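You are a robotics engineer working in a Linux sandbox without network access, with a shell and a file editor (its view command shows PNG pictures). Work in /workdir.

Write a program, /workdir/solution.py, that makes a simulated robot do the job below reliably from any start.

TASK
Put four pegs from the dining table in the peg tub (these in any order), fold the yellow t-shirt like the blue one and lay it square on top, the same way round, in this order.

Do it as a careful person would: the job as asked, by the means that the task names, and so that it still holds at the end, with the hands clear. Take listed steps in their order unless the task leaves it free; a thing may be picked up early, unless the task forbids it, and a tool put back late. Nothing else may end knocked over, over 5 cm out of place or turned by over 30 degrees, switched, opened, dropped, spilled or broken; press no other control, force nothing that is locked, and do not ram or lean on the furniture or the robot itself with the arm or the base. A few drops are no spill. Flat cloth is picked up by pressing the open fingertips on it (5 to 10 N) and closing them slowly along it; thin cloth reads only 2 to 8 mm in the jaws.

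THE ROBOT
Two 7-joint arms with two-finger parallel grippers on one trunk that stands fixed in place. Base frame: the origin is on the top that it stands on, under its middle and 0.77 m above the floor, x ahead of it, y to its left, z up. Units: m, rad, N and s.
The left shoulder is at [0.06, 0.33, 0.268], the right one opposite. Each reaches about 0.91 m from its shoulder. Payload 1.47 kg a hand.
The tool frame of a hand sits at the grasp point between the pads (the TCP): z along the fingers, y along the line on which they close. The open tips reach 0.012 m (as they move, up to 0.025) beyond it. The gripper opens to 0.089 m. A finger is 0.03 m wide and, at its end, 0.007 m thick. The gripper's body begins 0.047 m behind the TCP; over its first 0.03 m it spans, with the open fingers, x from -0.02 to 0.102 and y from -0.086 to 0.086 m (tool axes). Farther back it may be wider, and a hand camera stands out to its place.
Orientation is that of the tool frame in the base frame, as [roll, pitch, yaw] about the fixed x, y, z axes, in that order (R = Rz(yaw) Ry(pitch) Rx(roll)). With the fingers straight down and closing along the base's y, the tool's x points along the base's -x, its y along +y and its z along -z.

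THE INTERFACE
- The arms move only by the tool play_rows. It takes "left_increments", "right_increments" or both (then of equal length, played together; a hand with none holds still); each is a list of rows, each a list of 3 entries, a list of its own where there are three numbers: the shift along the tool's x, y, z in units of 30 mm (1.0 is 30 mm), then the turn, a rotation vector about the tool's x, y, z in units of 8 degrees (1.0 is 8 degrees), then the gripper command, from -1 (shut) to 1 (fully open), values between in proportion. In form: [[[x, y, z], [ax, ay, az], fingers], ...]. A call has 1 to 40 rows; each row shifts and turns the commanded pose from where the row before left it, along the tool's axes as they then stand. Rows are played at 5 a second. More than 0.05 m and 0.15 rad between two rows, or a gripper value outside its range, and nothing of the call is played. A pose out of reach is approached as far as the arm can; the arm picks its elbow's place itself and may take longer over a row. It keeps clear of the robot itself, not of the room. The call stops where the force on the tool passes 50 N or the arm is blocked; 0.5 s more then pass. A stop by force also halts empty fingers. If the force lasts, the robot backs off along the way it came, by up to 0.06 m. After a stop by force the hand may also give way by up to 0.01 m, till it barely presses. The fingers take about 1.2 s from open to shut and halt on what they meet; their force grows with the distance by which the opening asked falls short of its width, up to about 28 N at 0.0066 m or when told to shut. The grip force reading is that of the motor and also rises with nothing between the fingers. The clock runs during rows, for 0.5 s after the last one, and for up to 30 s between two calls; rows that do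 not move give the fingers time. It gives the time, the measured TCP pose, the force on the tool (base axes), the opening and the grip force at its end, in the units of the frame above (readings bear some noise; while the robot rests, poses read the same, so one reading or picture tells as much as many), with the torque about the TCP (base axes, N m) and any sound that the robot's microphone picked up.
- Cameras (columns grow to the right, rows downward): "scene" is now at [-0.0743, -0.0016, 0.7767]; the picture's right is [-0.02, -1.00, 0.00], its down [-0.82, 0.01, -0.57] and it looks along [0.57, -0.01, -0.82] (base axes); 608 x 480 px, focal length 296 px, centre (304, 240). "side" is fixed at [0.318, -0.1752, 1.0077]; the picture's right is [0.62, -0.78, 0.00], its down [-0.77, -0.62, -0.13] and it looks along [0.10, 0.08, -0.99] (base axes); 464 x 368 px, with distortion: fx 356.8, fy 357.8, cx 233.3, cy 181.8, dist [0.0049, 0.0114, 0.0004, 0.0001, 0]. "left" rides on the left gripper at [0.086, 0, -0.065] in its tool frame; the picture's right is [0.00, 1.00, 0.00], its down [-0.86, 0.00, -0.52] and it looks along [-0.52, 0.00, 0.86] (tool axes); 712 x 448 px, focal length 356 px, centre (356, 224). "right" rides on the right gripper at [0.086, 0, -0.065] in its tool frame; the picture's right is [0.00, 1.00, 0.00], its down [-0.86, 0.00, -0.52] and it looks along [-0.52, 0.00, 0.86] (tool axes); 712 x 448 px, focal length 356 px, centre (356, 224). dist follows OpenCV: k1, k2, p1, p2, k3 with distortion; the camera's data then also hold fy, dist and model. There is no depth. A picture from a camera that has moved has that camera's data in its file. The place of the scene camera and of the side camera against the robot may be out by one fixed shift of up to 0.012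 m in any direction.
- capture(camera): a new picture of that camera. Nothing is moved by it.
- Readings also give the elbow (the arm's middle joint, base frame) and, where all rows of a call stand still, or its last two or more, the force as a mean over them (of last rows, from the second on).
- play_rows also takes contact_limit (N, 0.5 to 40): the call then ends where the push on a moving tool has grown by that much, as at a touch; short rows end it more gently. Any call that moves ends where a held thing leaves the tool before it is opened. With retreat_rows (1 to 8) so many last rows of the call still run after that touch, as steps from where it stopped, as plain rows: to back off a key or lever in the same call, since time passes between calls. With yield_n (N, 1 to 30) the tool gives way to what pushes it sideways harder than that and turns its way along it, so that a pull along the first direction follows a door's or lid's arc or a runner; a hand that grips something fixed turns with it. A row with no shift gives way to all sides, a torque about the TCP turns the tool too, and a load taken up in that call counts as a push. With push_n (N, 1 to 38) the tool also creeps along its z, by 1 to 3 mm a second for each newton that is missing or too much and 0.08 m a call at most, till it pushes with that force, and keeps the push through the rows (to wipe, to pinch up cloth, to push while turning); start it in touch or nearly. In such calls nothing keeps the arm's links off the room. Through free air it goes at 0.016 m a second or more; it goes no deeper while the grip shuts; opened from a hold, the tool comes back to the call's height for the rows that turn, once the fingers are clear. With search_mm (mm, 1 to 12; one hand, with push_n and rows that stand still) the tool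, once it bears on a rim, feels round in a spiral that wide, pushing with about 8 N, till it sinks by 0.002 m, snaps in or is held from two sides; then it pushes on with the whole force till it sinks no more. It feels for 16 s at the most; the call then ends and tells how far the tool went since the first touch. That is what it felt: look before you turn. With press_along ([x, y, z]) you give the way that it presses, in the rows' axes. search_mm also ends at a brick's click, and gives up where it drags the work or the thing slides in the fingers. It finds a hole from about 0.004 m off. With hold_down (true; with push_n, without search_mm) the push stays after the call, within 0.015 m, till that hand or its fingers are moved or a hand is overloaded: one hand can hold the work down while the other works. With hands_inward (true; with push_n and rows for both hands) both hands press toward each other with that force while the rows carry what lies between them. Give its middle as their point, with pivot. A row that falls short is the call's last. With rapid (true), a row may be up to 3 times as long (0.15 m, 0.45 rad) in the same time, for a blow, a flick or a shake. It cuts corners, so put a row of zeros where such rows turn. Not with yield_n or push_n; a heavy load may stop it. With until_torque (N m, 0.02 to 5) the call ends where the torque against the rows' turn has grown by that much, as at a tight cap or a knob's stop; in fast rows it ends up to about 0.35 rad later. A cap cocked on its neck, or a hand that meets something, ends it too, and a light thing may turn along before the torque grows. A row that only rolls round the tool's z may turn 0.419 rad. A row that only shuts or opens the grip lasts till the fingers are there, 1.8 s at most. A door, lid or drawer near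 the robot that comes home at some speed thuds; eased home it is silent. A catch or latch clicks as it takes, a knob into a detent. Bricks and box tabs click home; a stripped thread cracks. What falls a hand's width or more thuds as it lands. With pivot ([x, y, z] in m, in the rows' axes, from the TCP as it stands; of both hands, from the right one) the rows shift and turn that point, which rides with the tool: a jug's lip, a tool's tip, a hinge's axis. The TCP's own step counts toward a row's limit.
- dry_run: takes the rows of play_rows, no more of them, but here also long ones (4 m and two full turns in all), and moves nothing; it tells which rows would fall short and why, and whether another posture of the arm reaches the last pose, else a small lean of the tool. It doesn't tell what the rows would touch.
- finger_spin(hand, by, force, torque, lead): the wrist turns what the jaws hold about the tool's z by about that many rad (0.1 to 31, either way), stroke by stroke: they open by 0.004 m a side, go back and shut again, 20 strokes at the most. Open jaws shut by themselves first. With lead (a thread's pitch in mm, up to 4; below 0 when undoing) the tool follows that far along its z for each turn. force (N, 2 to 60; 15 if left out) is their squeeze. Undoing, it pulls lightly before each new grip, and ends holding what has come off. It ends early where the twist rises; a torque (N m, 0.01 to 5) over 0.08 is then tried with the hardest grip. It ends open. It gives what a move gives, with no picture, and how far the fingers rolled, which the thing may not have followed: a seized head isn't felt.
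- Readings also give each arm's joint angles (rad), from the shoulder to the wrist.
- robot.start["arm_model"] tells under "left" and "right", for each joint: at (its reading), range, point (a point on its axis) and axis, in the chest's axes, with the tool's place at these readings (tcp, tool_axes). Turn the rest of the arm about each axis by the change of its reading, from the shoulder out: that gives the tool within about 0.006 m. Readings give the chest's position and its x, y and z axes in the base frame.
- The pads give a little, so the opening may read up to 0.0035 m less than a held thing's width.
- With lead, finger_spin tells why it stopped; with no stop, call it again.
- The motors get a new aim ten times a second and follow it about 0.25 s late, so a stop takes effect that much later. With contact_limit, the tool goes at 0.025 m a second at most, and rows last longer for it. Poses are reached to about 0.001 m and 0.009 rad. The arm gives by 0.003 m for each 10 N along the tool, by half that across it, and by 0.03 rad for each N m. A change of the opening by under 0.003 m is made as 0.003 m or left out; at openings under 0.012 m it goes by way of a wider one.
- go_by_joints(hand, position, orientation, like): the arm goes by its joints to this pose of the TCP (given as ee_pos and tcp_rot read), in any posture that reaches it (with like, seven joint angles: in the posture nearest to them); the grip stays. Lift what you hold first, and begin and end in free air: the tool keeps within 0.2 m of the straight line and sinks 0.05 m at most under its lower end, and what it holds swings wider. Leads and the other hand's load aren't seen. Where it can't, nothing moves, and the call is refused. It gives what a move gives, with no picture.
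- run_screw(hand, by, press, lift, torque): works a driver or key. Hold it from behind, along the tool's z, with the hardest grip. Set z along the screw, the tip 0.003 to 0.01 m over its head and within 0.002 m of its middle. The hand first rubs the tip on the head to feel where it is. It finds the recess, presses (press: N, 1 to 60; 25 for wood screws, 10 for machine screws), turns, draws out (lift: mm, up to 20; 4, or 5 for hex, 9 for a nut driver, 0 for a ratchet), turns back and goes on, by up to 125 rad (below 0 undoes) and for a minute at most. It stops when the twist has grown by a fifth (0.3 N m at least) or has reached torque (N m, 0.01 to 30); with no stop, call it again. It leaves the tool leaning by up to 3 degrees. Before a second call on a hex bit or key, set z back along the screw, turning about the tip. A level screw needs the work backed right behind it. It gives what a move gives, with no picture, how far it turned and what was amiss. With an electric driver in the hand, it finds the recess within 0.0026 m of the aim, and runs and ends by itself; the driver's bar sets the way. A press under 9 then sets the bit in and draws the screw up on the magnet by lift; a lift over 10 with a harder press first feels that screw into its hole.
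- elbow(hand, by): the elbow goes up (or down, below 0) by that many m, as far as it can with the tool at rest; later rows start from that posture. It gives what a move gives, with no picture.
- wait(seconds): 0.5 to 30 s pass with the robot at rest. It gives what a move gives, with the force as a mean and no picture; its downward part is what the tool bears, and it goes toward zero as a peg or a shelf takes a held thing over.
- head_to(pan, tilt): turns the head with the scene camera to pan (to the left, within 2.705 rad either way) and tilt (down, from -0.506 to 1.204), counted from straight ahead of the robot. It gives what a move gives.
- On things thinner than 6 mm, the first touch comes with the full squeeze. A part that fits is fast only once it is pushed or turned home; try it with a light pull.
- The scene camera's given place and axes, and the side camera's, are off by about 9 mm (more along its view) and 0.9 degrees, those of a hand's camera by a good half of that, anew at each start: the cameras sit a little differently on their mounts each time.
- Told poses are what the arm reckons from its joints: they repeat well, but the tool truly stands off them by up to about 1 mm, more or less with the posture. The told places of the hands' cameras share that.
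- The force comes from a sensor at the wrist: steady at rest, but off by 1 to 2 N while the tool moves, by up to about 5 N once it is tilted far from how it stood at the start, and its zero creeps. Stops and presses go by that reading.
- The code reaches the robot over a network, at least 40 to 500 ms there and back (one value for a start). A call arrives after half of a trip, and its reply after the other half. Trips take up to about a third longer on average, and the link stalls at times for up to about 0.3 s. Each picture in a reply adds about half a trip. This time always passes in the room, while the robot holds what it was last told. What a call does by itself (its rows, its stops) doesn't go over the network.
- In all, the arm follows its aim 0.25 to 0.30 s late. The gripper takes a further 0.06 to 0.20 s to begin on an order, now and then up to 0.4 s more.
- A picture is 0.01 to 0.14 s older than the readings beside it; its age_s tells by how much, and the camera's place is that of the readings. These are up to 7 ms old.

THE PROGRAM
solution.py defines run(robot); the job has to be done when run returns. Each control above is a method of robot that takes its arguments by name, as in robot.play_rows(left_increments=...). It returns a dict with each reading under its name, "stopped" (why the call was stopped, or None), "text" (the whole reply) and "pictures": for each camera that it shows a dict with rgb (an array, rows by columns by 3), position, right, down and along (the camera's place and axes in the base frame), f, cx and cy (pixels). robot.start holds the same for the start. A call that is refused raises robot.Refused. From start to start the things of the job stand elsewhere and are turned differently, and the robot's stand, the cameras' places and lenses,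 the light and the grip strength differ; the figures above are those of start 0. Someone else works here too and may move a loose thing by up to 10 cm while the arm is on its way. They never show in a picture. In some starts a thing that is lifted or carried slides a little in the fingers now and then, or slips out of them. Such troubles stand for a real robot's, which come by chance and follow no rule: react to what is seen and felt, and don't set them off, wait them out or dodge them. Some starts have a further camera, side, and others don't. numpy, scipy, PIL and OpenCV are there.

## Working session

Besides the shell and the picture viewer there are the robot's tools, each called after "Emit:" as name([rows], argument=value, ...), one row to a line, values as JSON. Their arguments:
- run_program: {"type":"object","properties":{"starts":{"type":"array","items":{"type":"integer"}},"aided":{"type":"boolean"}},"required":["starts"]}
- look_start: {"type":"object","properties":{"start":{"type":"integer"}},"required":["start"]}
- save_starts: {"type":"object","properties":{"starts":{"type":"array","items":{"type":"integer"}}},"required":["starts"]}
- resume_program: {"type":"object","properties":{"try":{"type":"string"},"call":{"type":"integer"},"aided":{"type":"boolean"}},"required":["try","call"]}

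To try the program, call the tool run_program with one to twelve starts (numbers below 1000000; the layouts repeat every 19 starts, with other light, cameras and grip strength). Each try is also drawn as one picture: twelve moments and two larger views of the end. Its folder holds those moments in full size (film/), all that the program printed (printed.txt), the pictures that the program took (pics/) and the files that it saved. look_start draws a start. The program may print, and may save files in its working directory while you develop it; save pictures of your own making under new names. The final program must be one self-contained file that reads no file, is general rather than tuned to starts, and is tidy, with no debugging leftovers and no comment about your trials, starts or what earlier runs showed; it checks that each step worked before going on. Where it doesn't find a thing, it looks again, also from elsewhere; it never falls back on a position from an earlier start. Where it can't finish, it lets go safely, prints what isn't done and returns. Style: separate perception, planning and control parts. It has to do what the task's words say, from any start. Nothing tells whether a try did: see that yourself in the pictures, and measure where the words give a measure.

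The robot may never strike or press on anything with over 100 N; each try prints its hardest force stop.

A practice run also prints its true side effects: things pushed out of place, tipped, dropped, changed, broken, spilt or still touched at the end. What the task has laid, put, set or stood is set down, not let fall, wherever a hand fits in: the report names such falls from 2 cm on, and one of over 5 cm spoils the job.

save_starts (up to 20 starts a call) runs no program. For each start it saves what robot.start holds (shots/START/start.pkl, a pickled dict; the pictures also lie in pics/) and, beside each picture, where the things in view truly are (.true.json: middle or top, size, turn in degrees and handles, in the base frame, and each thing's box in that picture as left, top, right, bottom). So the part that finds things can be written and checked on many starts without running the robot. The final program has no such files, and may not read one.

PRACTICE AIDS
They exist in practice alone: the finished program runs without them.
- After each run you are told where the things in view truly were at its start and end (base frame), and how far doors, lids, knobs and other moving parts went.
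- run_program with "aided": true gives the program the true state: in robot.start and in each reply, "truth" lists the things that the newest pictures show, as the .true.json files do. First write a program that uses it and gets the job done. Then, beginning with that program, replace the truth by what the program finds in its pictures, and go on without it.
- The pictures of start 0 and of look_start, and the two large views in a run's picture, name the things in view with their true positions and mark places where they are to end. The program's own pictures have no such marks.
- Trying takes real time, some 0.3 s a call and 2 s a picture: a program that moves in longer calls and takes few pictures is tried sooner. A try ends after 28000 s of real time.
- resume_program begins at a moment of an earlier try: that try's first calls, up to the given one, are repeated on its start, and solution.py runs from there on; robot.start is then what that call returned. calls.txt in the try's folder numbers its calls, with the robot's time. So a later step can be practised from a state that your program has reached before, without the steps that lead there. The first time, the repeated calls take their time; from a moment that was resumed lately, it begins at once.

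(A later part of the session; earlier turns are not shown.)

```bash
cd /workdir; cat src/e_control.py src/f_job.py
```

```text
# ---------------------------------------------------------------- control

LAST_STROKE = 0.014  # the fingers shut in one step from here, as a short last step may be left out
PRESS_ROWS = 7
PAT_FORCE = 7


class Arms:
    """Turns poses and paths into robot calls; a move that fails raises Trouble."""

    def __init__(self, robot):
        self.robot = robot
        self.state = robot.start
        self.asked = {hand: FULL_GAP if self.gap(hand) > 0.03 else 0.0 for hand in HANDS}

    def gap(self, hand):
        return self.state[f"{hand}_finger_gap"]

    def holds(self, hand):
        return self.asked[hand] == 0 and self.gap(hand) > 0.0008

    def pose(self, hand):
        rotation = Rotation.from_euler("xyz", self.state[f"{hand}_tcp_rot"])
        tip = self.state[f"{hand}_ee_pos"] + finger_reach(self.asked[hand]) * rotation.apply(Z)
        return Pose(tip, rotation, self.asked[hand])

    def rows(self, hand, path):
        rows = []
        for before, after in zip([self.pose(hand)] + path, path):
            back = before.rotation.inv()
            rows.append([(back.apply(after.tcp - before.tcp) / 0.03).tolist(),
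                         ((back * after.rotation).as_rotvec() / (8 * DEG)).tolist(),
                         float(np.clip(2 * after.gap / FULL_GAP - 1, -1, 1))])
        return rows

    def stepped(self, paths, step):
        """The paths with poses put in between, so that no row of any hand is longer than `step`."""
        stepped = {hand: [self.pose(hand)] for hand in paths}
        for goals in zip(*paths.values()):
            legs = [(stepped[hand][-1], within_reach(hand, goal)) for hand, goal in zip(paths, goals)]
            count = max(max(np.linalg.norm(goal.tip - start.tip) / step,
                            (goal.rotation * start.rotation.inv()).magnitude() / 0.14) for start, goal in legs)
            for hand, (start, goal) in zip(paths, legs):
                stepped[hand] += [start.toward(goal, share) for share in shares(int(count) + 1)]
        return {hand: path[1:] for hand, path in stepped.items()}

    def play(self, paths, step=0.035, **options):
        """Plays paths of equal length together and tells why they stopped early, if they did."""
        paths = self.stepped(paths, step)
        rows = {f"{hand}_increments": self.rows(hand, path) for hand, path in paths.items()}
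        for first in range(0, max(map(len, rows.values())), 40):
            self.state = self.robot.play_rows(**{name: part[first:first + 40] for name, part in rows.items()},
                                              **options)
            if self.state["stopped"]:
                break
        self.asked.update({hand: path[-1].gap for hand, path in paths.items()})
        return self.state["stopped"]

    def follow(self, paths, step=0.035, **options):
        stopped = self.play(paths, step, **options)
        if stopped:
            raise Trouble(stopped)
        for hand, path in paths.items():
            if distance(self.pose(hand).tip, path[-1].tip) > 0.02:
                raise Trouble(f"the {hand} hand fell short")

    def move(self, goals, step=0.035, **options):
        self.follow({hand: [goal] for hand, goal in goals.items()}, step, **options)

    def carry(self, paths, step):
        """Follows paths with cloth in the jaws.

        After trouble the hands go back and lay the cloth where it was; only if it slips on the way down they go on.
        """
        paths = {hand: [self.pose(hand)] + path for hand, path in paths.items()}
        try:
            self.follow({hand: path[1:] for hand, path in paths.items()}, step)
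            if not all(map(self.holds, paths)):
                raise Trouble("a hand lost the cloth")
        except Trouble:
            hand, path = next(iter(paths.items()))
            done = int(np.argmin([np.linalg.norm(pose.tip - self.pose(hand).tip) for pose in path]))
            slipped = self.state["stopped"] and not all(map(self.holds, paths))
            if not slipped or done <= np.argmax([pose.tip[2] for pose in path]):
                self.play({hand: path[max(done - 1, 0)::-1] for hand, path in paths.items()}, step)
                raise
            self.follow({hand: path[done:] for hand, path in paths.items()}, step)

    def lower(self, goals, limit):
        """Moves to the goals or to a touch on the way; tells whether it touched."""
        return bool(self.play({hand: [goal] for hand, goal in goals.items()}, 0.005, contact_limit=limit))

    def rise(self, hands, z=TRAVEL_Z):
        for _ in range(3):
            low = {hand: [self.pose(hand).at(z)] for hand in hands if self.pose(hand).tip[2] < z - 0.01}
            if not low or not self.play(low):
                return

    def travel(self, hand, goal):
        """Takes an empty hand through the air to a pose, with the elbow up."""
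        self.rise([hand])
        here, goal = self.pose(hand), within_reach(hand, goal)
        if abs(here.gap - goal.gap) > 0.003:
            self.move({hand: replace(here, gap=goal.gap)})
        if np.linalg.norm(here.tip - goal.tip) < 0.01 and (here.rotation * goal.rotation.inv()).magnitude() < 0.05:
            return
        try:
            self.state = self.robot.go_by_joints(hand=hand, position=goal.tcp.tolist(), like=posture(hand, goal),
                                                 orientation=goal.rotation.as_euler("xyz").tolist())
        except self.robot.Refused:
            path = turning_path(hand, here, goal)
            if "other arm" in self.robot.dry_run(**{f"{hand}_increments": self.rows(hand, path)})["text"]:
                raise Trouble("the arms would meet") from None
            self.follow({hand: path})
        if self.state["stopped"]:
            raise Trouble(self.state["stopped"])

    def park(self, hands=HANDS):
        self.rise(hands)
        for hand in hands:
            self.travel(hand, parking(hand))

    def hover(self, goals):
        """Brings hands above their goals, one after the other and with the other one out of the way."""
        self.park([hand for hand in HANDS if hand not in goals or len(goals) > 1])
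        for hand, goal in goals.items():
            self.travel(hand, goal.at(TRAVEL_Z))

    def press(self, goals, force):
        """Comes down from above the goals and presses there."""
        self.follow({hand: [goal.shifted(0.04 * Z), goal.shifted(0.006 * Z)] for hand, goal in goals.items()})
        self.follow({hand: [self.pose(hand)] * PRESS_ROWS for hand in goals}, push_n=force)

    def pinch(self, pinches, force=6):
        """Presses the open fingertips on the cloth and closes them along it, the inner finger at rest."""
        self.press({hand: pinch.pose for hand, pinch in pinches.items()}, force)
        paths = {}
        for hand, pinch in pinches.items():
            opened = self.pose(hand)
            shut = opened.shifted(-opened.gap / 2 * pinch.outward, gap=0.0)
            paths[hand] = [opened.toward(shut, share * (1 - LAST_STROKE / opened.gap))
                           for share in shares(3)] + [shut] * 3
        self.follow(paths, push_n=force)
        if not all(map(self.holds, pinches)):
            raise Trouble("a pinch missed the cloth")

    def slide(self, presses, paths, force=4):
        """Presses open fingertips on the cloth and takes it along level paths."""
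        self.hover(presses)
        self.press(presses, force)
        self.follow({hand: [pose.at(self.pose(hand).tip[2]) for pose in path] for hand, path in paths.items()},
                    0.009, push_n=force)
        self.rise(presses)

    def let_go(self):
        """Sets down what the hands hold, opens them a little and lifts them clear."""
        holding = [hand for hand in HANDS if self.holds(hand)]
        if holding:
            self.lower({hand: self.pose(hand).at(min(self.pose(hand).tip[2], 0.008)) for hand in holding}, 4)
        shut = [hand for hand in HANDS if self.asked[hand] == 0]
        if shut:
            self.play({hand: [replace(self.pose(hand), gap=max(self.gap(hand) + 0.01, 0.025))] * 3 for hand in shut})
        self.rise(HANDS)


# ---------------------------------------------------------------- the job

class Job:
    """The steps of the job. Each looks first: it returns True if its goal holds, else it acts."""

    def __init__(self, robot):
        self.robot = robot
        self.arms = Arms(robot)
        self.mounts = {}
        self.shirt = self.tub = self.pile = None
        self.spread_length = 0.0
        self.stowed = 0

    def until_done(self, step, *arguments, rounds=4):
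        """Repeats a step until it sees its goal reached; after trouble the hands let go first."""
        for _ in range(rounds):
            reason = "it did not come right"
            try:
                if step(*arguments):
                    return
            except Trouble as trouble:
                reason = str(trouble)
                self.arms.let_go()
        raise Trouble(reason)

    def obstacles(self):
        return [self.tub, self.pile, MAST]

    def surface_under(self, box):
        return self.pile.height if self.pile.clearance(box.centre) < 0 else 0.0

    # ------------------------------------------------------------ looking

    def picture(self, camera):
        return View(camera, self.robot.capture(camera=camera)["pictures"][camera], self.mounts.get(camera))

    def look_from(self, hand, pose):
        self.arms.park([other(hand)])
        self.arms.travel(hand, pose)
        return self.picture(hand)

    def look_down_on(self, point, height=0.45):
        camera = at_height(point, height)
        camera[0] = max(camera[0] - 0.02, 0.33)
        return self.look_from("left" if point[1] > -0.1 else "right", viewpoint(camera))

    def sweep(self, hands=HANDS):
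        """Views of the table, one after the other for as long as they are asked for."""
        for hand in hands:
            for pose in search_views(hand):
                yield self.look_from(hand, pose)

    def locate(self, colour, z, first_views=()):
        """Roughly where the largest thing of a colour is."""
        for view in chain(first_views, self.sweep()):
            outline = find_outline(view, colour, z)
            if outline is not None:
                return outline.middle(z)
        raise Trouble(f"the {NAMES[colour]} was not found")

    def outline_from_above(self, colour, z, near):
        """The outline of a thing from right above it; it is searched for if it is not near that place."""
        for _ in range(3):
            outline = find_outline(self.look_down_on(near), colour, z)
            if outline is not None and distance(outline.middle(z), near) < 0.1:
                return outline
            near = self.locate(colour, z) if outline is None else outline.middle(z)
        raise Trouble(f"the {NAMES[colour]} does not come into view")

    def look_for_tub(self, near):
        for view in chain((self.look_down_on(near, height) for height in (0.42, 0.5)), self.sweep(HANDS[::-1])):
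            tub = find_tub(view)
            if tub is not None:
                self.tub = tub
                return
        raise Trouble("the peg tub was not found")

    def look_at_folded(self):
        """Measures the shirt once its sides are folded in, and gives its box."""
        near = self.shirt.body
        z = self.pile.height + FOLDED_THICKNESS / 2 if self.surface_under(near) else FOLDED_EDGE_Z
        self.shirt = find_folded(self.outline_from_above("yellow", z, near.centre), z, near.angle)
        return self.shirt.body

    def expect_at(self, box):
        self.shirt = replace(self.shirt, body=replace(self.shirt.body, centre=box.centre, angle=box.angle))

    def survey(self):
        """Calibrates the hand cameras on the spread shirt, and measures it, the pile and the tub."""
        self.arms.park()
        scene = [self.picture("scene")]
        centre = self.locate("yellow", FLAT_EDGE_Z, scene)
        views = [self.look_from(hand, pose) for hand in HANDS for pose in calibration_views(centre)]
        outlines = [find_outline(view, "yellow", FLAT_EDGE_Z) for view in views]
        if None in outlines:
            raise Trouble("the yellow t-shirt does not come into view")
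        self.mounts, misfit = calibrate(outlines)
        if misfit > 0.002:
            raise Trouble("the views of the yellow t-shirt disagree")
        self.shirt = find_shirt(outlines)
        self.spread_length = self.shirt.body.length
        blue = [self.outline_from_above("blue", PILE_EDGE_Z, self.locate("blue", PILE_EDGE_Z, scene))]
        blue += filter(None, (find_outline(view, "blue", PILE_EDGE_Z) for view in views + scene))
        self.pile = find_pile(blue[0], pile_height(blue))
        self.look_for_tub(self.locate("teal", TUB_SIZE[2] / 2, scene))
        return True

    # ------------------------------------------------------------ pegs

    def pegs_in(self, view):
        self.tub = find_tub(view) or self.tub
        return find_pegs(view, [self.tub, self.pile])

    def loose_pegs(self):
        """The pegs outside the tub. The tub's half of the table is searched first, the rest while any is missing."""
        pegs = []
        near = hand_for(self.tub.centre)
        for count, view in enumerate(self.sweep([near, other(near)]), 1):
            pegs = sorted(pegs + self.pegs_in(view), key=lambda peg: abs(peg.length - PEG_SIZE[0]))
            pegs = [peg for i, peg in enumerate(pegs)
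                    if all(better.clearance(peg.centre) > 0.008 for better in pegs[:i])]
            if count >= 2 and len(pegs) + self.stowed >= PEG_COUNT:
                break
        return pegs

    def hover_over_peg(self, hand, peg):
        """Follows the peg from above until it lies under the fingers; gives it and its grasp."""
        others = []
        for _ in range(5):
            grasp = peg_grasps(hand, peg, self.obstacles() + others)[0]
            self.arms.travel(hand, grasp.at(TRAVEL_Z))
            self.arms.move({hand: grasp.at(PEG_CARRY_Z)})
            seen = sorted(self.pegs_in(self.picture(hand)), key=lambda found: distance(found.centre, peg.centre))
            if not seen:
                break
            peg, *others = seen
            aim = peg_grasps(hand, peg, self.obstacles() + others)[0]
            turn = (aim.rotation * grasp.rotation.inv()).magnitude()
            if distance(aim.tip, grasp.tip) < 0.02 and turn < 20 * DEG:
                return peg, aim
        raise Trouble("a peg is no longer where it was")

    def pick_peg(self, hand, peg):
        """Lifts the peg and tells how far its middle lies from the jaws' along the hand's x."""
        peg, grasp = self.hover_over_peg(hand, peg)
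        self.arms.follow({hand: [grasp.at(PEG_CARRY_Z - 0.02), grasp.at(TUB_SIZE[2] + 0.005)]})
        if self.arms.lower({hand: grasp}, 5) and self.arms.pose(hand).tip[2] > grasp.tip[2] + 0.006:
            raise Trouble("the fingers met something above a peg")
        self.arms.move({hand: replace(self.arms.pose(hand), gap=0.0)})
        self.arms.move({hand: self.arms.pose(hand).at(PEG_CARRY_Z)}, 0.02)
        if self.arms.gap(hand) < 0.008:
            raise Trouble("the fingers missed a peg")
        return (peg.centre - grasp.tip) @ at_height(grasp.rotation.apply(X), 0)

    def carry_peg(self, hand, goal):
        self.arms.rise([hand], PEG_CARRY_Z)
        self.arms.follow({hand: turning_path(hand, self.arms.pose(hand), goal)}, 0.025)

    def hover_over_tub(self, hand, overhang):
        """Follows the tub from above until the held peg is over its place; gives that place."""
        for _ in range(4):
            place = peg_place(hand, self.tub, self.stowed, overhang)
            self.carry_peg(hand, place.at(PEG_CARRY_Z))
            expected, seen = self.tub, find_tub(self.picture(hand))
            if seen is None:
                self.arms.move({hand: place.at(0.25)}, 0.025)
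                seen = find_tub(self.picture(hand))
            if seen is None:
                break
            self.tub = replace(seen, angle=expected.angle + wrap(seen.angle - expected.angle, np.pi))
            if distance(seen.centre, expected.centre) < 0.015:
                return peg_place(hand, self.tub, self.stowed, overhang)
        raise Trouble("the peg tub is no longer where it was")

    def place_peg(self, hand, overhang):
        place = self.hover_over_tub(hand, overhang)
        self.arms.move({hand: place.at(self.tub.height + 0.015)}, 0.02)
        self.arms.lower({hand: place.shifted(-0.004 * Z)}, 3)
        if self.arms.pose(hand).tip[2] > self.tub.height - 0.008 and self.arms.holds(hand):
            raise Trouble("a peg met the tub's rim")
        self.arms.move({hand: self.arms.pose(hand).shifted(0.001 * Z, gap=self.arms.gap(hand) + 0.009)})
        self.arms.rise([hand])

    def stow_pegs(self):
        pegs = self.loose_pegs()
        self.stowed = max(min(self.stowed, PEG_COUNT - len(pegs)), 0)
        if not pegs:
            if self.stowed < PEG_COUNT:
                raise Trouble("a peg was not found")
            return True
        for peg in pegs:
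            hand = hand_for_peg(peg, self.tub)
            self.arms.park([other(hand)])
            overhang = self.pick_peg(hand, peg)
            try:
                self.place_peg(hand, overhang)
            except Trouble:
                if self.arms.holds(hand):
                    self.carry_peg(hand, peg_rest(hand, [*self.obstacles(), self.shirt.body, *pegs]))
                raise
            finally:
                self.stowed += int(self.tub.clearance(self.arms.pose(hand).tip) < 0.04)
        return False

    # ------------------------------------------------------------ the shirt

    def hover_over_edges(self, pinches):
        self.arms.hover({hand: pinch.pose for hand, pinch in pinches.items()})
        for hand, pinch in pinches.items():
            if not edge_in_place(self.picture(hand), pinch.hold, pinch.edge + 0.025 * pinch.outward):
                raise Trouble("the yellow t-shirt is no longer where it was")

    def lay_down(self, lay):
        self.arms.carry(lay.carry, lay.step)
        self.arms.follow(lay.release)
        self.arms.rise(HANDS)

    def lay_over(self, lay):
        self.hover_over_edges(lay.pinches)
        self.arms.pinch(lay.pinches)
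        self.lay_down(lay)

    def fold_side(self, side):
        near = self.shirt.body.point(0, side * 0.04)
        self.shirt = track_shirt(self.shirt, self.outline_from_above("yellow", FLAT_EDGE_Z, near), -side)
        body, lay = self.shirt.body, side_fold(self.shirt, side, self.pile.width / 2 - 0.003)
        if not lay.pinches:
            return True
        shift = slide_for_room(lay, self.obstacles())
        if shift:
            presses = slide_presses(body, -side * 0.02)
            self.arms.slide(presses, {hand: [pose.shifted(-side * shift * body.across)]
                                      for hand, pose in presses.items()})
        else:
            self.lay_over(lay)
        return False

    def fold_across(self):
        strip = self.look_at_folded()
        if strip.length < 0.8 * self.spread_length:
            if abs(strip.length - self.pile.length) > 0.05:
                raise Trouble("the cross fold came out askew")
            return True
        lay = half_fold(self.shirt)
        self.hover_over_edges(lay.pinches)
        before = self.picture("scene")
        self.arms.pinch(lay.pinches)
        self.arms.carry({hand: path[:1] for hand, path in lay.carry.items()}, 0.015)
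        self.lay_down(half_fold(self.shirt, hem_swing(strip, before, self.picture("scene"))))
        self.expect_at(Box(strip.point(-strip.length / 5, 0), strip.angle + np.pi))
        return False

    def turn_round(self):
        packet = self.look_at_folded()
        if abs(wrap(self.pile.angle - packet.angle)) < 12 * DEG:
            return True
        goal = Box(free_spot((0.42, packet.centre[1]), 0.17, self.obstacles()), self.pile.angle)
        hand = hand_for(self.pile.centre)
        press, path = spin(packet, goal)
        self.arms.slide({hand: press}, {hand: path})
        self.expect_at(goal)
        return False

    def lay_on_pile(self):
        packet = self.look_at_folded()
        if misplacement(packet, self.pile) < 0.02:
            return True
        base = self.surface_under(packet)
        if not base:
            blue = self.outline_from_above("blue", PILE_EDGE_Z, self.pile.centre)
            self.pile = find_pile(blue, self.pile.height, self.pile.angle)
        if abs(wrap(self.pile.angle - packet.angle)) > 40 * DEG:
            raise Trouble("the yellow t-shirt does not lie the same way round as the blue one")
        self.lay_over(hang_and_lay(self.shirt, base, self.spread_length, self.pile))
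        self.expect_at(self.pile)
        hand = hand_for(self.pile.centre)
        for pose in pats(self.pile):
            self.arms.hover({hand: pose})
            self.arms.press({hand: pose}, PAT_FORCE)
        return False

    # ------------------------------------------------------------ the whole

    def put_pegs_away(self):
        self.until_done(self.survey, rounds=3)
        self.until_done(self.stow_pegs, rounds=10)

    def fold_shirt(self):
        for side in (1, -1):
            self.until_done(self.fold_side, side, rounds=7)
        self.until_done(self.fold_across)

    def stack_shirt(self):
        self.until_done(self.turn_round)
        self.until_done(self.lay_on_pile)
        packet = self.shirt.body
        if (max(abs(packet.length - self.pile.length), abs(packet.width - self.pile.width)) > 0.025
                or self.shirt.sticking_out() > 0.015 or self.shirt.rumpled):
            raise Trouble("it lies on the pile, but not neatly")


STEPS = [(Job.put_pegs_away, "putting the pegs in the tub"), (Job.fold_shirt, "folding the yellow t-shirt"),
         (Job.stack_shirt, "laying it square on the blue one")]


def run(robot):
    job = Job(robot)
    for number, (step, _) in enumerate(STEPS):
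        try:
            step(job)
        except Exception as trouble:
            print(f"Not done: {', '.join(name for _, name in STEPS[number:])} ({trouble}).")
            break
    try:
        job.arms.let_go()
        job.arms.park()
    except (Trouble, robot.Refused) as trouble:
        print(f"The arms could not be parked ({trouble}).")
```

```bash
cd /workdir; grep -n -iE "stop|50 N" runs/039_start1002/calls.txt | head -20; sed -n 118,128p runs/039_start1002/calls.txt | cut -c1-400; echo; grep -l "passed its limit" runs/*/log.txt; echo; python3 work/hem.py 039; for d in runs/039_*; do echo $d; grep -E "hem_swing|scenetruth" $d/log.txt | tail -3 | cut -c1-150; done
```

```text
118 222.9 s play_rows
119 226.6 s play_rows
120 229.1 s play_rows
121 231.6 s play_rows
122 233.2 s play_rows
123 235.8 s go_by_joints
124 237.4 s play_rows
125 239.7 s go_by_joints
126 240.0 s capture
127 242.3 s go_by_joints
128 242.7 s capture

runs/015_start0/log.txt
runs/027_start2/log.txt
runs/039_start1002/log.txt

039_start3     y +0.028 a +0.8 draw  50 hem moved  +7 neck was  +1 moved +11 rel  +4 
039_start9     y +0.056 a +1.1 draw  47 hem moved  -5 neck was  -7 moved -15 rel -10 
039_start10    y +0.029 a -0.0 draw  57 hem moved  -6 neck was  +2 moved  -2 rel  +4 
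039_start22    y +0.030 a +1.3 draw  53 hem moved  -9 neck was  -4 moved  -4 rel  +5 
039_start26    y -0.020 a -0.5 draw   7 hem moved  +4 neck was  +1 moved  +7 rel  +3 
039_start31    y +0.031 a +0.1 draw  55 hem moved  -6 neck was  +3 moved  -3 rel  +3 
039_start39    y -0.005 a -0.1 draw  99 hem moved  -7 neck was  -3 moved  -8 rel  -1 
039_start44    y +0.038 a +0.7 draw  48 hem moved  -0 neck was  +3 moved -13 rel -13 
039_start223   y +0.050 a -0.6 draw  52 hem moved  -2 neck was  -6 moved  +8 rel +10 
039_start1002  y +0.061 a +4.4 draw  45 hem moved  -5 neck was  -5 moved -12 rel  -7 
039_start66465 y +0.025 a -0.2 draw  48 hem moved  -1 neck was  +5 moved  -5 rel  -4 
039_start500045 y +0.026 a +0.1 draw  54 hem moved  +3 neck was  +4 moved  -2 rel  -5 
[-2.2 -3.2 -0.9 51.2 -0.5] [ 4.7  8.1  6.7 19.1  4. ]
runs/039_start10
    scenetruth [[0.228, -0.002, 0.01], [0.228, 0.058, 0.01]]
    scenetruth [[0.283, -0.008, 0.01], [0.282, 0.056, 0.01]]
  = hem_swing 0.0079
runs/039_start1002
    scenetruth [[0.233, 0.019, 0.013], [0.235, 0.077, 0.012]]
    scenetruth [[0.278, 0.014, 0.013], [0.279, 0.074, 0.012]]
  = hem_swing 0.0150
runs/039_start22
    scenetruth [[0.225, -0.011, 0.01], [0.23, 0.057, 0.012]]
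    scenetruth [[0.274, -0.018, 0.01], [0.278, 0.052, 0.012]]
  = hem_swing 0.0226
runs/039_start223
    scenetruth [[0.228, 0.029, 0.011], [0.226, 0.073, 0.011]]
    scenetruth [[0.276, 0.024, 0.01], [0.274, 0.071, 0.011]]
  = hem_swing 0.0057
runs/039_start26
    scenetruth [[0.273, -0.053, 0.011], [0.279, 0.006, 0.011]]
    scenetruth [[0.277, -0.05, 0.011], [0.284, 0.009, 0.011]]
  = hem_swing -0.0064
runs/039_start3
    scenetruth [[0.225, -0.008, 0.01], [0.23, 0.049, 0.013]]
    scenetruth [[0.27, -0.001, 0.01], [0.276, 0.057, 0.013]]
  = hem_swing -0.0178
runs/039_start31
    scenetruth [[0.224, 0.001, 0.011], [0.226, 0.054, 0.016]]
    scenetruth [[0.275, -0.007, 0.011], [0.276, 0.048, 0.016]]
  = hem_swing 0.0180
runs/039_start39
    scenetruth [[0.176, -0.03, 0.011], [0.181, 0.02, 0.011]]
    scenetruth [[0.27, -0.039, 0.011], [0.274, 0.013, 0.011]]
  = hem_swing 0.0146
runs/039_start44
    scenetruth [[0.231, 0.011, 0.011], [0.233, 0.061, 0.01]]
    scenetruth [[0.275, 0.01, 0.01], [0.277, 0.061, 0.01]]
  = hem_swing 0.0033
runs/039_start500045
    scenetruth [[0.223, -0.007, 0.011], [0.23, 0.058, 0.017]]
    scenetruth [[0.273, -0.005, 0.011], [0.281, 0.063, 0.017]]
  = hem_swing -0.0084
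runs/039_start66465
    scenetruth [[0.227, -0.008, 0.011], [0.23, 0.056, 0.018]]
    scenetruth [[0.27, -0.007, 0.011], [0.273, 0.059, 0.018]]
  = hem_swing -0.0046
runs/039_start9
    scenetruth [[0.227, 0.021, 0.011], [0.23, 0.083, 0.014]]
    scenetruth [[0.273, 0.013, 0.011], [0.274, 0.077, 0.014]]
  = hem_swing 0.0202
```

```bash
cd /workdir; cat src/b_see.py src/c_see.py
```

```text
# ---------------------------------------------------------------- perception

COLOURS = {  # middle hue and tolerance in degrees, least saturation
    "yellow": (44, 14, 0.48),
    "red": (2, 14, 0.50),
    "teal": (172, 30, 0.20),
    "blue": (218, 17, 0.30),
}
NAMES = {"yellow": "yellow t-shirt", "teal": "peg tub", "blue": "blue t-shirt"}
BLUR_PIXELS = 1.5
FINGERTIP_SLOPE = 0.1  # the fingers show only this far below a hand camera's axis, and lower


class View:
    """A picture with its camera; `mount` corrects the camera's told place (shift, turn)."""

    def __init__(self, name, picture, mount=None):
        self.name = name
        self.told_position = np.array(picture["position"], float)
        self.told_axes = np.array([picture["right"], picture["down"], picture["along"]], float).T
        self.focal = picture["f"]
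        self.middle = np.array([picture["cx"], picture["cy"]]) - 0.5
        smooth = cv2.GaussianBlur(picture["rgb"].astype(np.float32) / 255, (0, 0), 0.7)
        self.hue, self.saturation, self.value = cv2.split(cv2.cvtColor(smooth, cv2.COLOR_RGB2HSV))
        self.set_mount(np.zeros(6) if mount is None else mount)

    def set_mount(self, mount):
        self.position = self.told_position + self.told_axes @ mount[:3]
        self.axes = self.told_axes @ Rotation.from_rotvec(mount[3:]).as_matrix()

    def pixels(self, points):
        seen = (np.asarray(points) - self.position) @ self.axes
        return self.middle + self.focal * seen[..., :2] / np.maximum(seen[..., 2:], 1e-3)

    def on_plane(self, pixels, z):
        pixels = np.asarray(pixels, float)
        rays = np.c_[(pixels - self.middle) / self.focal, np.ones(len(pixels))] @ self.axes.T
        return self.position + rays * ((z - self.position[2]) / np.minimum(rays[:, 2], -1e-3))[:, None]

    def mask(self, colour):
        hue, tolerance, saturation = COLOURS[colour]
        return ((np.abs(wrap(self.hue - hue, 360)) < tolerance) & (self.saturation > saturation)
                & (self.value > 0.07)).astype(np.uint8)

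    def blocked(self):
        """Pixels at which an outline may be cut short: the picture's border and the black fingers."""
        dark = ((self.value < 0.26) & (self.saturation < 0.36)).astype(np.uint8)
        dark[:int(self.middle[1] + FINGERTIP_SLOPE * self.focal)] = 0
        dark = cv2.morphologyEx(dark, cv2.MORPH_OPEN, np.ones((9, 9), np.uint8))
        dark[[0, -1], :] = dark[:, [0, -1]] = 1
        return cv2.dilate(dark, np.ones((11, 11), np.uint8)) > 0

    def from_above(self, image, grid):
        where = self.pixels(grid).astype(np.float32)
        return cv2.remap(image.astype(np.float32), where[..., 0], where[..., 1], cv2.INTER_LINEAR)


def over_table(points):
    """Whether points lie in the arms' working area."""
    return (points[..., 0] > 0.02) & (points[..., 0] < 0.82) & (np.abs(points[..., 1]) < 0.56)


def largest_patch(view, colour, z, least_area):
    """The pixel contour of the largest patch of a colour in the working area, or None."""
    mask = cv2.morphologyEx(view.mask(colour), cv2.MORPH_CLOSE, np.ones((3, 3), np.uint8))
    best, best_area = None, least_area
    for contour in cv2.findContours(mask, cv2.RETR_EXTERNAL, cv2.CHAIN_APPROX_NONE)[0]:
        if len(contour) < 20:
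            continue
        points = view.on_plane(contour[:, 0], z)
        area = cv2.contourArea(points[:, :2].astype(np.float32))
        if area > best_area and over_table(points).mean() > 0.8:
            best, best_area = contour[:, 0], area
    return best


class Outline:
    """The smoothed edge of a coloured patch; `free` marks where it is the thing's own edge."""

    def __init__(self, view, contour):
        self.view = view
        self.free = ~view.blocked()[contour[:, 1], contour[:, 0]]
        edge = gaussian_filter1d(contour.astype(float), 1.5, axis=0, mode="wrap")
        self.edge = edge + 0.5 * self.outward(edge)

    @staticmethod
    def outward(loop):
        tangent = np.roll(loop, -3, 0) - np.roll(loop, 3, 0)
        normal = np.c_[tangent[:, 1], -tangent[:, 0]]
        normal /= np.maximum(np.linalg.norm(normal, axis=1, keepdims=True), 1e-9)
        return normal * np.sign(np.sum(normal * (loop - loop.mean(0))))

    def points(self, z):
        return self.view.on_plane(self.edge, z)[:, :2]

    def free_edge(self, z):
        """Points of the thing's own edge on the plane z, with their outward normals."""
        points = self.points(z)
        return points[self.free], self.outward(points)[self.free]

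    def middle(self, z):
        points = self.points(z)
        return (points.min(0) + points.max(0)) / 2

    def area(self, z):
        return cv2.contourArea(self.points(z).astype(np.float32))


def find_outline(view, colour, z, least_area=0.004):
    contour = largest_patch(view, colour, z, least_area)
    return None if contour is None else Outline(view, contour)


def match_edges(points, normals, others, other_normals, reach):
    """Index pairs of near points of two edges that face the same way."""
    weight = reach
    gap, nearest = cKDTree(np.c_[others, weight * other_normals]).query(np.c_[points, weight * normals])
    return np.flatnonzero(gap < reach), nearest[gap < reach]


def calibrate(outlines):
    """Each camera's mount correction that makes all views of the flat shirt agree; and the misfit."""
    names = sorted({outline.view.name for outline in outlines})
    spread = np.tile([0.004] * 3 + [0.008] * 3, len(names))

    def edges(guess):
        for outline in outlines:
            outline.view.set_mount(guess.reshape(-1, 6)[names.index(outline.view.name)])
        return [outline.free_edge(FLAT_EDGE_Z) for outline in outlines]

    def misfits(guess, pairs):
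        seen = edges(guess)
        return np.concatenate([np.sum((seen[i][0][a] - seen[j][0][b]) * seen[j][1][b], 1)
                               for i, j, a, b in pairs])

    guess = np.zeros(len(spread))
    for reach in (0.035, 0.02, 0.01, 0.006):
        seen, pairs = edges(guess), []
        for i in range(len(seen)):
            for j in range(i):
                a, b = match_edges(*seen[i], *seen[j], reach)
                pairs.append((i, j, a[::6], b[::6]))
        guess = least_squares(lambda g: np.r_[misfits(g, pairs) / 0.001, g / spread], guess,
                              loss="soft_l1", x_scale=spread, max_nfev=8).x
    misfit = float(np.median(np.abs(misfits(guess, pairs))))
    return dict(zip(names, guess.reshape(-1, 6))), misfit



def find_tub(view):
    """The tub, placed so that its silhouette matches the teal patch; None if it does not."""
    outline = find_outline(view, "teal", TUB_SIZE[2] / 2)
    if outline is None:
        return None
    turns = np.arange(32) * np.pi / 16
    ways = np.array([np.cos(turns), np.sin(turns)])
    ways = ways[:, outline.free[(outline.edge @ ways).argmax(0)]]
    if ways.shape[1] < 12:
        return None
    seen = (outline.edge @ ways).max(0)
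    middle = outline.points(TUB_SIZE[2] / 2).mean(0)
    per_pixel = np.linalg.norm(view.position - at_height(middle, 0)) / view.focal

    def misfits(guess):
        tub = Box(guess[:2], guess[2], *TUB_SIZE)
        corners = view.pixels(np.r_[tub.rim(0, TUB_CORNER), tub.rim(tub.height, TUB_CORNER)])
        return ((corners @ ways).max(0) - seen - BLUR_PIXELS) * per_pixel

    best = min((least_squares(misfits, [*middle, angle], loss="soft_l1", f_scale=0.003,
                              x_scale=[0.001, 0.001, 0.02], max_nfev=20)
                for angle in np.arange(4) * np.pi / 4), key=lambda fit: fit.cost)
    if np.median(np.abs(best.fun)) > 0.005:
        return None
    return Box(best.x[:2], wrap(best.x[2], np.pi), *TUB_SIZE)


def densest_peg(points):
    """Which of the points lie in the peg-sized rectangle that holds most of them."""
    def densest(values, span):
        ordered = np.sort(values)
        first = ordered[np.argmax(np.searchsorted(ordered, ordered + span) - np.arange(len(ordered)))]
        return (values >= first) & (values <= first + span)

    best = np.zeros(len(points), bool)
    for angle in np.arange(0, np.pi, 5 * DEG):
        along, across = Box(points[0], angle).local(points).T
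        inside = densest(across, PEG_SIZE[1] + 0.008)
        inside[inside] = densest(along[inside], PEG_SIZE[0] + 0.012)
        if inside.sum() > best.sum():
            best = inside
    return best


def find_pegs(view, containers):
    """The pegs on the table, with their seen lengths; red in or on the containers is left out."""
    cell, z = 0.001, PEG_SIZE[2] / 2
    grid = np.stack(np.broadcast_arrays(*np.ogrid[0.02:0.82:cell, -0.56:0.56:cell], z), -1)
    red = (view.from_above(view.mask("red"), grid) > 0.5).astype(np.uint8)
    count, labels = cv2.connectedComponents(cv2.morphologyEx(red, cv2.MORPH_CLOSE, np.ones((7, 7), np.uint8)))
    least = 0.25 * PEG_SIZE[0] * PEG_SIZE[1] / cell ** 2
    pegs = []
    for label in np.flatnonzero(np.bincount(labels.ravel(), minlength=count) > least)[1:]:
        points = grid[labels == label][:, :2]
        if len(points) > 20 * least:
            continue
        while len(points) > least:
            inside = densest_peg(points)
            middle = points[inside].mean(0)
            peg = Box(middle, bearing(np.linalg.eigh(np.cov(points[inside].T))[1][:, 1]))
            near = np.all(np.abs(peg.local(points)) < [PEG_SIZE[0] / 2 + 0.014, PEG_SIZE[1] / 2 + 0.008], 1)
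            low, high = np.percentile(peg.local(points[near]), [1, 99], axis=0)
            peg = Box(peg.point(*(low + high) / 2, z), peg.angle, high[0] - low[0], *PEG_SIZE[1:])
            pixel = view.pixels([peg.centre])
            if inside.sum() > least and all(box.clearance(view.on_plane(pixel, box.height))[0] > 0
                                            for box in containers):
                pegs.append(peg)
            points = points[~(inside | near)]
    return pegs


def joined_edges(outlines, z):
    points, normals = zip(*(outline.free_edge(z) for outline in outlines))
    return np.concatenate(points), np.concatenate(normals)


def square_up(points, normals, angle):
    """The box round a garment's edge, turned from about `angle` so that it follows both sides."""
    for _ in range(3):
        box = Box(points.mean(0), angle)
        local, facing = box.local(points), normals @ box.across[:2]
        sides = [local[side * facing > 0.95] for side in (1, -1)]
        if min(map(len, sides)) < 20:
            raise Trouble("the sides of a garment are not in view")
        sides = [edge[np.abs(edge[:, 1] - np.median(edge[:, 1])) < 0.02] for edge in sides]
        centred = np.concatenate([edge - edge.mean(0) for edge in sides])
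        angle += np.arctan(centred[:, 0] @ centred[:, 1] / (centred[:, 0] @ centred[:, 0]))
    left, right = (np.median(edge[:, 1]) for edge in sides)
    foot, head = np.percentile(local[:, 0], [1.5, 99.5])
    return Box(box.point((foot + head) / 2, (left + right) / 2), box.angle, head - foot, left - right)


def collar_notch(box, points):
    """How much deeper the middle of the box's front end is cut in than that of its back end."""
    along, across = box.local(points).T
    depth = []
    for end in (1, -1):
        middle = (end * along > 0) & (np.abs(across) < 0.012)
        beside = (end * along > 0) & (np.abs(across) < 0.42 * box.width)
        depth.append((end * along[beside]).max() - np.median(end * along[middle]) if middle.any() else 0.0)
    return depth[0] - depth[1]


def pile_height(outlines):
    """The height at which the edge of the top garment agrees best between views."""
    def disagreement(z):
        edges = [outline.free_edge(z) for outline in outlines]
        gaps = [cKDTree(edges[0][0]).query(points[::3])[0] for points, _ in edges[1:]]
        return np.minimum(np.concatenate(gaps), 0.015).mean()

    return min(np.arange(0.01, 0.12, 0.002), key=disagreement) + FOLDED_THICKNESS / 2


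def find_pile(outline, height, angle=None):
    """The top garment of the pile, its length pointing to the collar, which lies at about `angle` if that is known."""
    z = height - FOLDED_THICKNESS / 2
    if angle is None:
        middle, (first, second), turn = cv2.minAreaRect(outline.points(z).astype(np.float32))
        box = Box(np.array(middle), turn * DEG + (first < second) * np.pi / 2, width=min(first, second))
        angle = wrap(box.angle + (collar_notch(box, outline.points(z)) < 0) * np.pi)
    return replace(square_up(*outline.free_edge(z), angle), height=height)


@dataclass
class Shirt:
    """The box of a shirt's body, and the shirt's edge with its normals in that box's axes."""
    body: Box
    edge: np.ndarray
    normals: np.ndarray
    rumpled: bool = False

    @classmethod
    def seen(cls, body, points, normals, rumpled=False):
        return cls(body, body.local(points), Box(np.zeros(2), body.angle).local(normals), rumpled)

    def outermost(self, side, at_hem):
        """The point that reaches farthest to one side: the hem's corner, or the sleeve's tip."""
        part = self.edge[(self.edge[:, 0] < -self.body.length / 8) == at_hem]
        if len(part) == 0:
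            raise Trouble("a part of the yellow t-shirt is not in view")
        reach = side * part[:, 1] - 0.2 * at_hem * part[:, 0]
        return np.median(part[reach >= reach.max() - 0.001], axis=0)

    def reach(self, axis, way, at):
        """How far the shirt reaches one way along one of its axes, over a finger's width at `at` on the other."""
        return np.max(way * self.edge[np.abs(self.edge[:, 1 - axis] - at) < FINGER_WIDTH / 2, axis], initial=0.0)

    def sticking_out(self):
        return float(Box(np.zeros(2), 0.0, self.body.length, self.body.width).clearance(self.edge).max())


def find_shirt(outlines):
    """The spread shirt: its mirror axis, with the sleeves toward the collar end."""
    points, normals = joined_edges(outlines, FLAT_EDGE_Z)
    whole = max(outlines, key=lambda outline: outline.area(FLAT_EDGE_Z)).points(FLAT_EDGE_Z)
    moments = cv2.moments(whole.astype(np.float32))
    middle = np.array([moments["m10"], moments["m01"]]) / moments["m00"]

    def asymmetry(angle):
        local = Box(middle, angle).local(whole[::4])
        return cKDTree(local).query(local * [1, -1])[0].mean()

    angle = min(np.arange(0, np.pi, 2 * DEG), key=asymmetry)
    along, across = Box(middle, angle).local(points).T
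    body = square_up(points, normals, wrap(angle + (along[np.abs(across).argmax()] < 0) * np.pi))
    return Shirt.seen(body, points, normals)


def track_shirt(shirt, outline, side):
    """The shirt as it lies now, its body placed by the side that has not changed."""
    points, normals = outline.free_edge(FLAT_EDGE_Z)
    unchanged = side * shirt.edge[:, 1] > -0.02
    edge, edge_normals = shirt.edge[unchanged][::2], shirt.normals[unchanged][::2]

    def placed(guess):
        axes = np.array([heading(guess[2])[:2], heading(guess[2] + np.pi / 2)[:2]])
        return guess[:2] + edge @ axes, edge_normals @ axes

    guess = np.r_[shirt.body.centre[:2], shirt.body.angle]
    for reach in (0.12, 0.08, 0.05, 0.03, 0.02, 0.012, 0.008):
        a, b = match_edges(*placed(guess), points, normals, reach)
        if len(a) < 0.3 * len(edge):
            raise Trouble("the yellow t-shirt has lost its shape")
        guess = least_squares(lambda g: np.sum((placed(g)[0][a] - points[b]) * normals[b], 1), guess,
                              loss="soft_l1", f_scale=0.002, max_nfev=6).x
    return Shirt.seen(replace(shirt.body, centre=guess[:2], angle=guess[2]), points, normals)


def has_creases(view, box, z):
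    """Whether dark furrows cross the middle of a folded shirt."""
    along, across = np.mgrid[-0.02:0.02:0.001, -0.07:0.07:0.001][..., None]
    light = cv2.GaussianBlur(view.from_above(np.log(view.value + 0.02), box.point(along, across, z)), (0, 0), 1.5)
    return np.percentile(cv2.morphologyEx(light, cv2.MORPH_BLACKHAT, np.ones((9, 9), np.uint8)), 98) > 0.07


def find_folded(outline, z, angle):
    """The shirt with its sides folded in, lying at about `angle`; a chest print on top tells the collar's end."""
    points, normals = outline.free_edge(z)
    inside = cv2.fillPoly(np.zeros(outline.view.hue.shape, np.uint8), [outline.edge.astype(np.int32)], 1)
    marks = cv2.erode(inside & (1 - outline.view.mask("yellow")), np.ones((5, 5), np.uint8))
    if marks.sum() > 150:
        chest = np.median(outline.view.on_plane(np.argwhere(marks)[:, ::-1], z), axis=0)
        angle = bearing(np.array(cv2.minAreaRect(points.astype(np.float32))[0]) - chest[:2])
    body = square_up(points, normals, angle)
    corner_missing = outline.area(z) < 0.88 * body.length * body.width
    return Shirt.seen(body, points, normals, corner_missing or has_creases(outline.view, body, z))


def hem_swing(strip, before, after):
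    """The angle by which the strip turned about its shoulders between two views of one camera; 0 if that is not seen."""
    middles = []
    for view in (before, after):
        outline = find_outline(view, "yellow", FOLDED_EDGE_Z)
        if outline is None:
            return 0.0
        along, across = strip.local(outline.points(FOLDED_EDGE_Z)).T
        across = across[np.abs(along - along.min() - 0.06) < 0.04]
        if abs(np.ptp(across) - strip.width) > 0.04:
            return 0.0
        left = across > across.mean()
        middles.append((np.median(across[left]) + np.median(across[~left])) / 2)
    return float(np.clip((middles[0] - middles[1]) / (strip.length - 0.1), -5 * DEG, 5 * DEG))


def edge_in_place(view, inside, outside):
    """Whether the shirt still covers the one point and not the other."""
    covered = view.from_above(cv2.blur(view.mask("yellow") * 1.0, (9, 9)), np.array([[inside, outside]]))[0]
    return covered[0] > 0.3 and covered[1] < 0.7
```

```bash
cd /workdir; for r in 030 031 034 035 036 037; do echo == $r; python3 work/hem.py $r 2>/dev/null | tail -13; done; RES=0.0009 COLS=4 python3 work/ends.py 039; cat work/ends.py work/measure.py work/packs.py
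```

```text
== 030
nan nan
== 031
nan nan
== 034
034_start7     y -0.020 a -0.4 draw   4 hem moved  -1 neck was  +1 moved  -2 rel  -1 
034_start8     y +0.048 a +0.5 draw  44 hem moved  +2 neck was  +1 moved  -3 rel  -4 
034_start9     y +0.057 a +1.9 draw  57 hem moved +13 neck was  -1 moved  -0 rel -13 
034_start10    y +0.028 a -0.6 draw  53 hem moved -13 neck was  +2 moved  +3 rel +16 
[ 0.1 -0.5 -0.6 39.5  0.8] [ 9.1  2.2 10.5 21.1  1. ]
== 035
nan nan
== 036
nan nan
== 037
nan nan
import sys,glob,os; sys.path.insert(0,'/workdir/work')
import numpy as np, cv2
from geo import loadpic, rect
tiles=[]
for d in sorted(sum([glob.glob(f'/workdir/runs/{r}_*') for r in sys.argv[1].split(',')],[])):
    f=sorted(glob.glob(d+'/pics/*_left.png'))[-1]; p=loadpic(f); x,y,_=p['position']
    im=rect(p,0.055,(x+0.02-0.16,x+0.02+0.16),(y-0.15,y+0.15),float(os.environ.get('RES',0.001)),False)
    im=cv2.resize(im,(int(0.30/float(os.environ.get('RES',0.001))),int(0.32/float(os.environ.get('RES',0.001)))))
    cv2.putText(im,os.path.basename(d),(3,14),0,0.5,(255,255,255),1); tiles.append(im)
    t=open(d+'/printed.txt').read().strip() if os.path.exists(d+'/printed.txt') else ''
    if t: print(d,t)
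C=int(os.environ.get('COLS',4))
while len(tiles)%C: tiles.append(np.zeros_like(tiles[0]))
cv2.imwrite('/workdir/work/m1.png',np.vstack([np.hstack(tiles[i:i+C]) for i in range(0,len(tiles),C)]))
# usage: measure.py RUN 'start:x,y,yaw ...'  (true blue place from the reply)
import sys,glob,os; sys.path.insert(0,'/workdir/work')
import numpy as np, cv2
from geo import loadpic
G={}; exec(open('/workdir/solution.py').read(),G); globals().update(G)
true=dict((s.split(':')[0],[float(v) for v in s.split(':')[1].split(',')]) for s in sys.argv[2].split()) if len(sys.argv)>2 else {}
for d in sorted(glob.glob(f'/workdir/runs/{sys.argv[1]}_*')):
    s=d.split('start')[-1]
    files=[f for f in sorted(glob.glob(d+'/pics/*.png')) if not os.path.basename(f).startswith('000') and ('left' in f or 'right' in f)]
    name=lambda f:'left' if 'left' in os.path.basename(f) else 'right'
    views=[View(name(f),loadpic(f)) for f in files[:6]]
    mounts,misfit=calibrate([find_outline(v,'yellow',FLAT_EDGE_Z) for v in views])
    blue=find_pile(find_outline(View(name(files[6]),loadpic(files[6]),mounts[name(files[6])]),'blue',0.03),0.042)
    f=[f for f in files if name(f)=='left'][-1]
    v=View('left',loadpic(f),mounts['left']); z=0.0525
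    sh=find_folded(find_outline(v,'yellow',z),z,0.0); b=sh.body
    pile=Box(np.array(true[s][:2]),np.radians(true[s][2]+90),0.229,0.189) if s in true else blue
    off=pile.local(b.centre)
    print(f'{s:>7} size {b.length:.3f}x{b.width:.3f} off {off[0]*1000:+.0f},{off[1]*1000:+.0f} mm turn {np.degrees(wrap(b.angle-pile.angle)):+.1f} far {1000*(off[0]+b.length/2-pile.length/2):+.0f} near {1000*(off[0]-b.length/2+pile.length/2):+.0f} corners {1000*misplacement(b,pile):.0f} out {1000*sh.sticking_out():.0f} creased {sh.rumpled} | seen blue {blue.length:.3f}x{blue.width:.3f} off {np.round(1000*pile.local(blue.centre))} {np.degrees(wrap(blue.angle-pile.angle)):+.1f}')
# usage: packs.py pats idx  : crop of the idx-th look (0 = just after the cross fold), and the strip's collar end if STRIP
import sys,glob,os; sys.path.insert(0,'/workdir/work')
import numpy as np, cv2
from geo import loadpic, rect
G={}; exec(open('/workdir/work/final_038.py').read(),G); globals().update(G)
tiles=[]; res=float(os.environ.get('RES',0.0009))
for pat in sys.argv[1].split(','):
  for d in sorted(glob.glob('/workdir/runs/'+pat)):
    files=[f for f in sorted(glob.glob(d+'/pics/*.png')) if not os.path.basename(f).startswith('000') and ('left' in f or 'right' in f)]
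    name=lambda f:'left' if 'left' in os.path.basename(f) else 'right'
    looks=[]
    for f in files:
        c=loadpic(f)
        if abs(c['position'][2]-0.45)>0.005: continue
        v=View(name(f),c); o=find_outline(v,'yellow',0.005)
        if o is None or o.area(0.005)>0.06 or distance(o.middle(0.005),c['position'])>0.15 or not o.free.all(): continue
        looks.append((f,c,o))
    f,c,o=looks[int(sys.argv[2])]
    z=0.05 if o.middle(0.005)[1]>0.2 else 0.01; m=o.middle(z)
    im=cv2.resize(rect(c,z,(m[0]-0.13,m[0]+0.13),(m[1]-0.12,m[1]+0.12),res,False),(int(0.24/res),int(0.26/res)))
    cv2.putText(im,os.path.basename(d).replace('start','s'),(4,12),0,0.45,(255,255,255),1); tiles.append(im)
C=int(os.environ.get('COLS',5))
while len(tiles)%C: tiles.append(np.zeros_like(tiles[0]))
cv2.imwrite('/workdir/work/m1.png',np.vstack([np.hstack(tiles[i:i+C]) for i in range(0,len(tiles),C)]))
```

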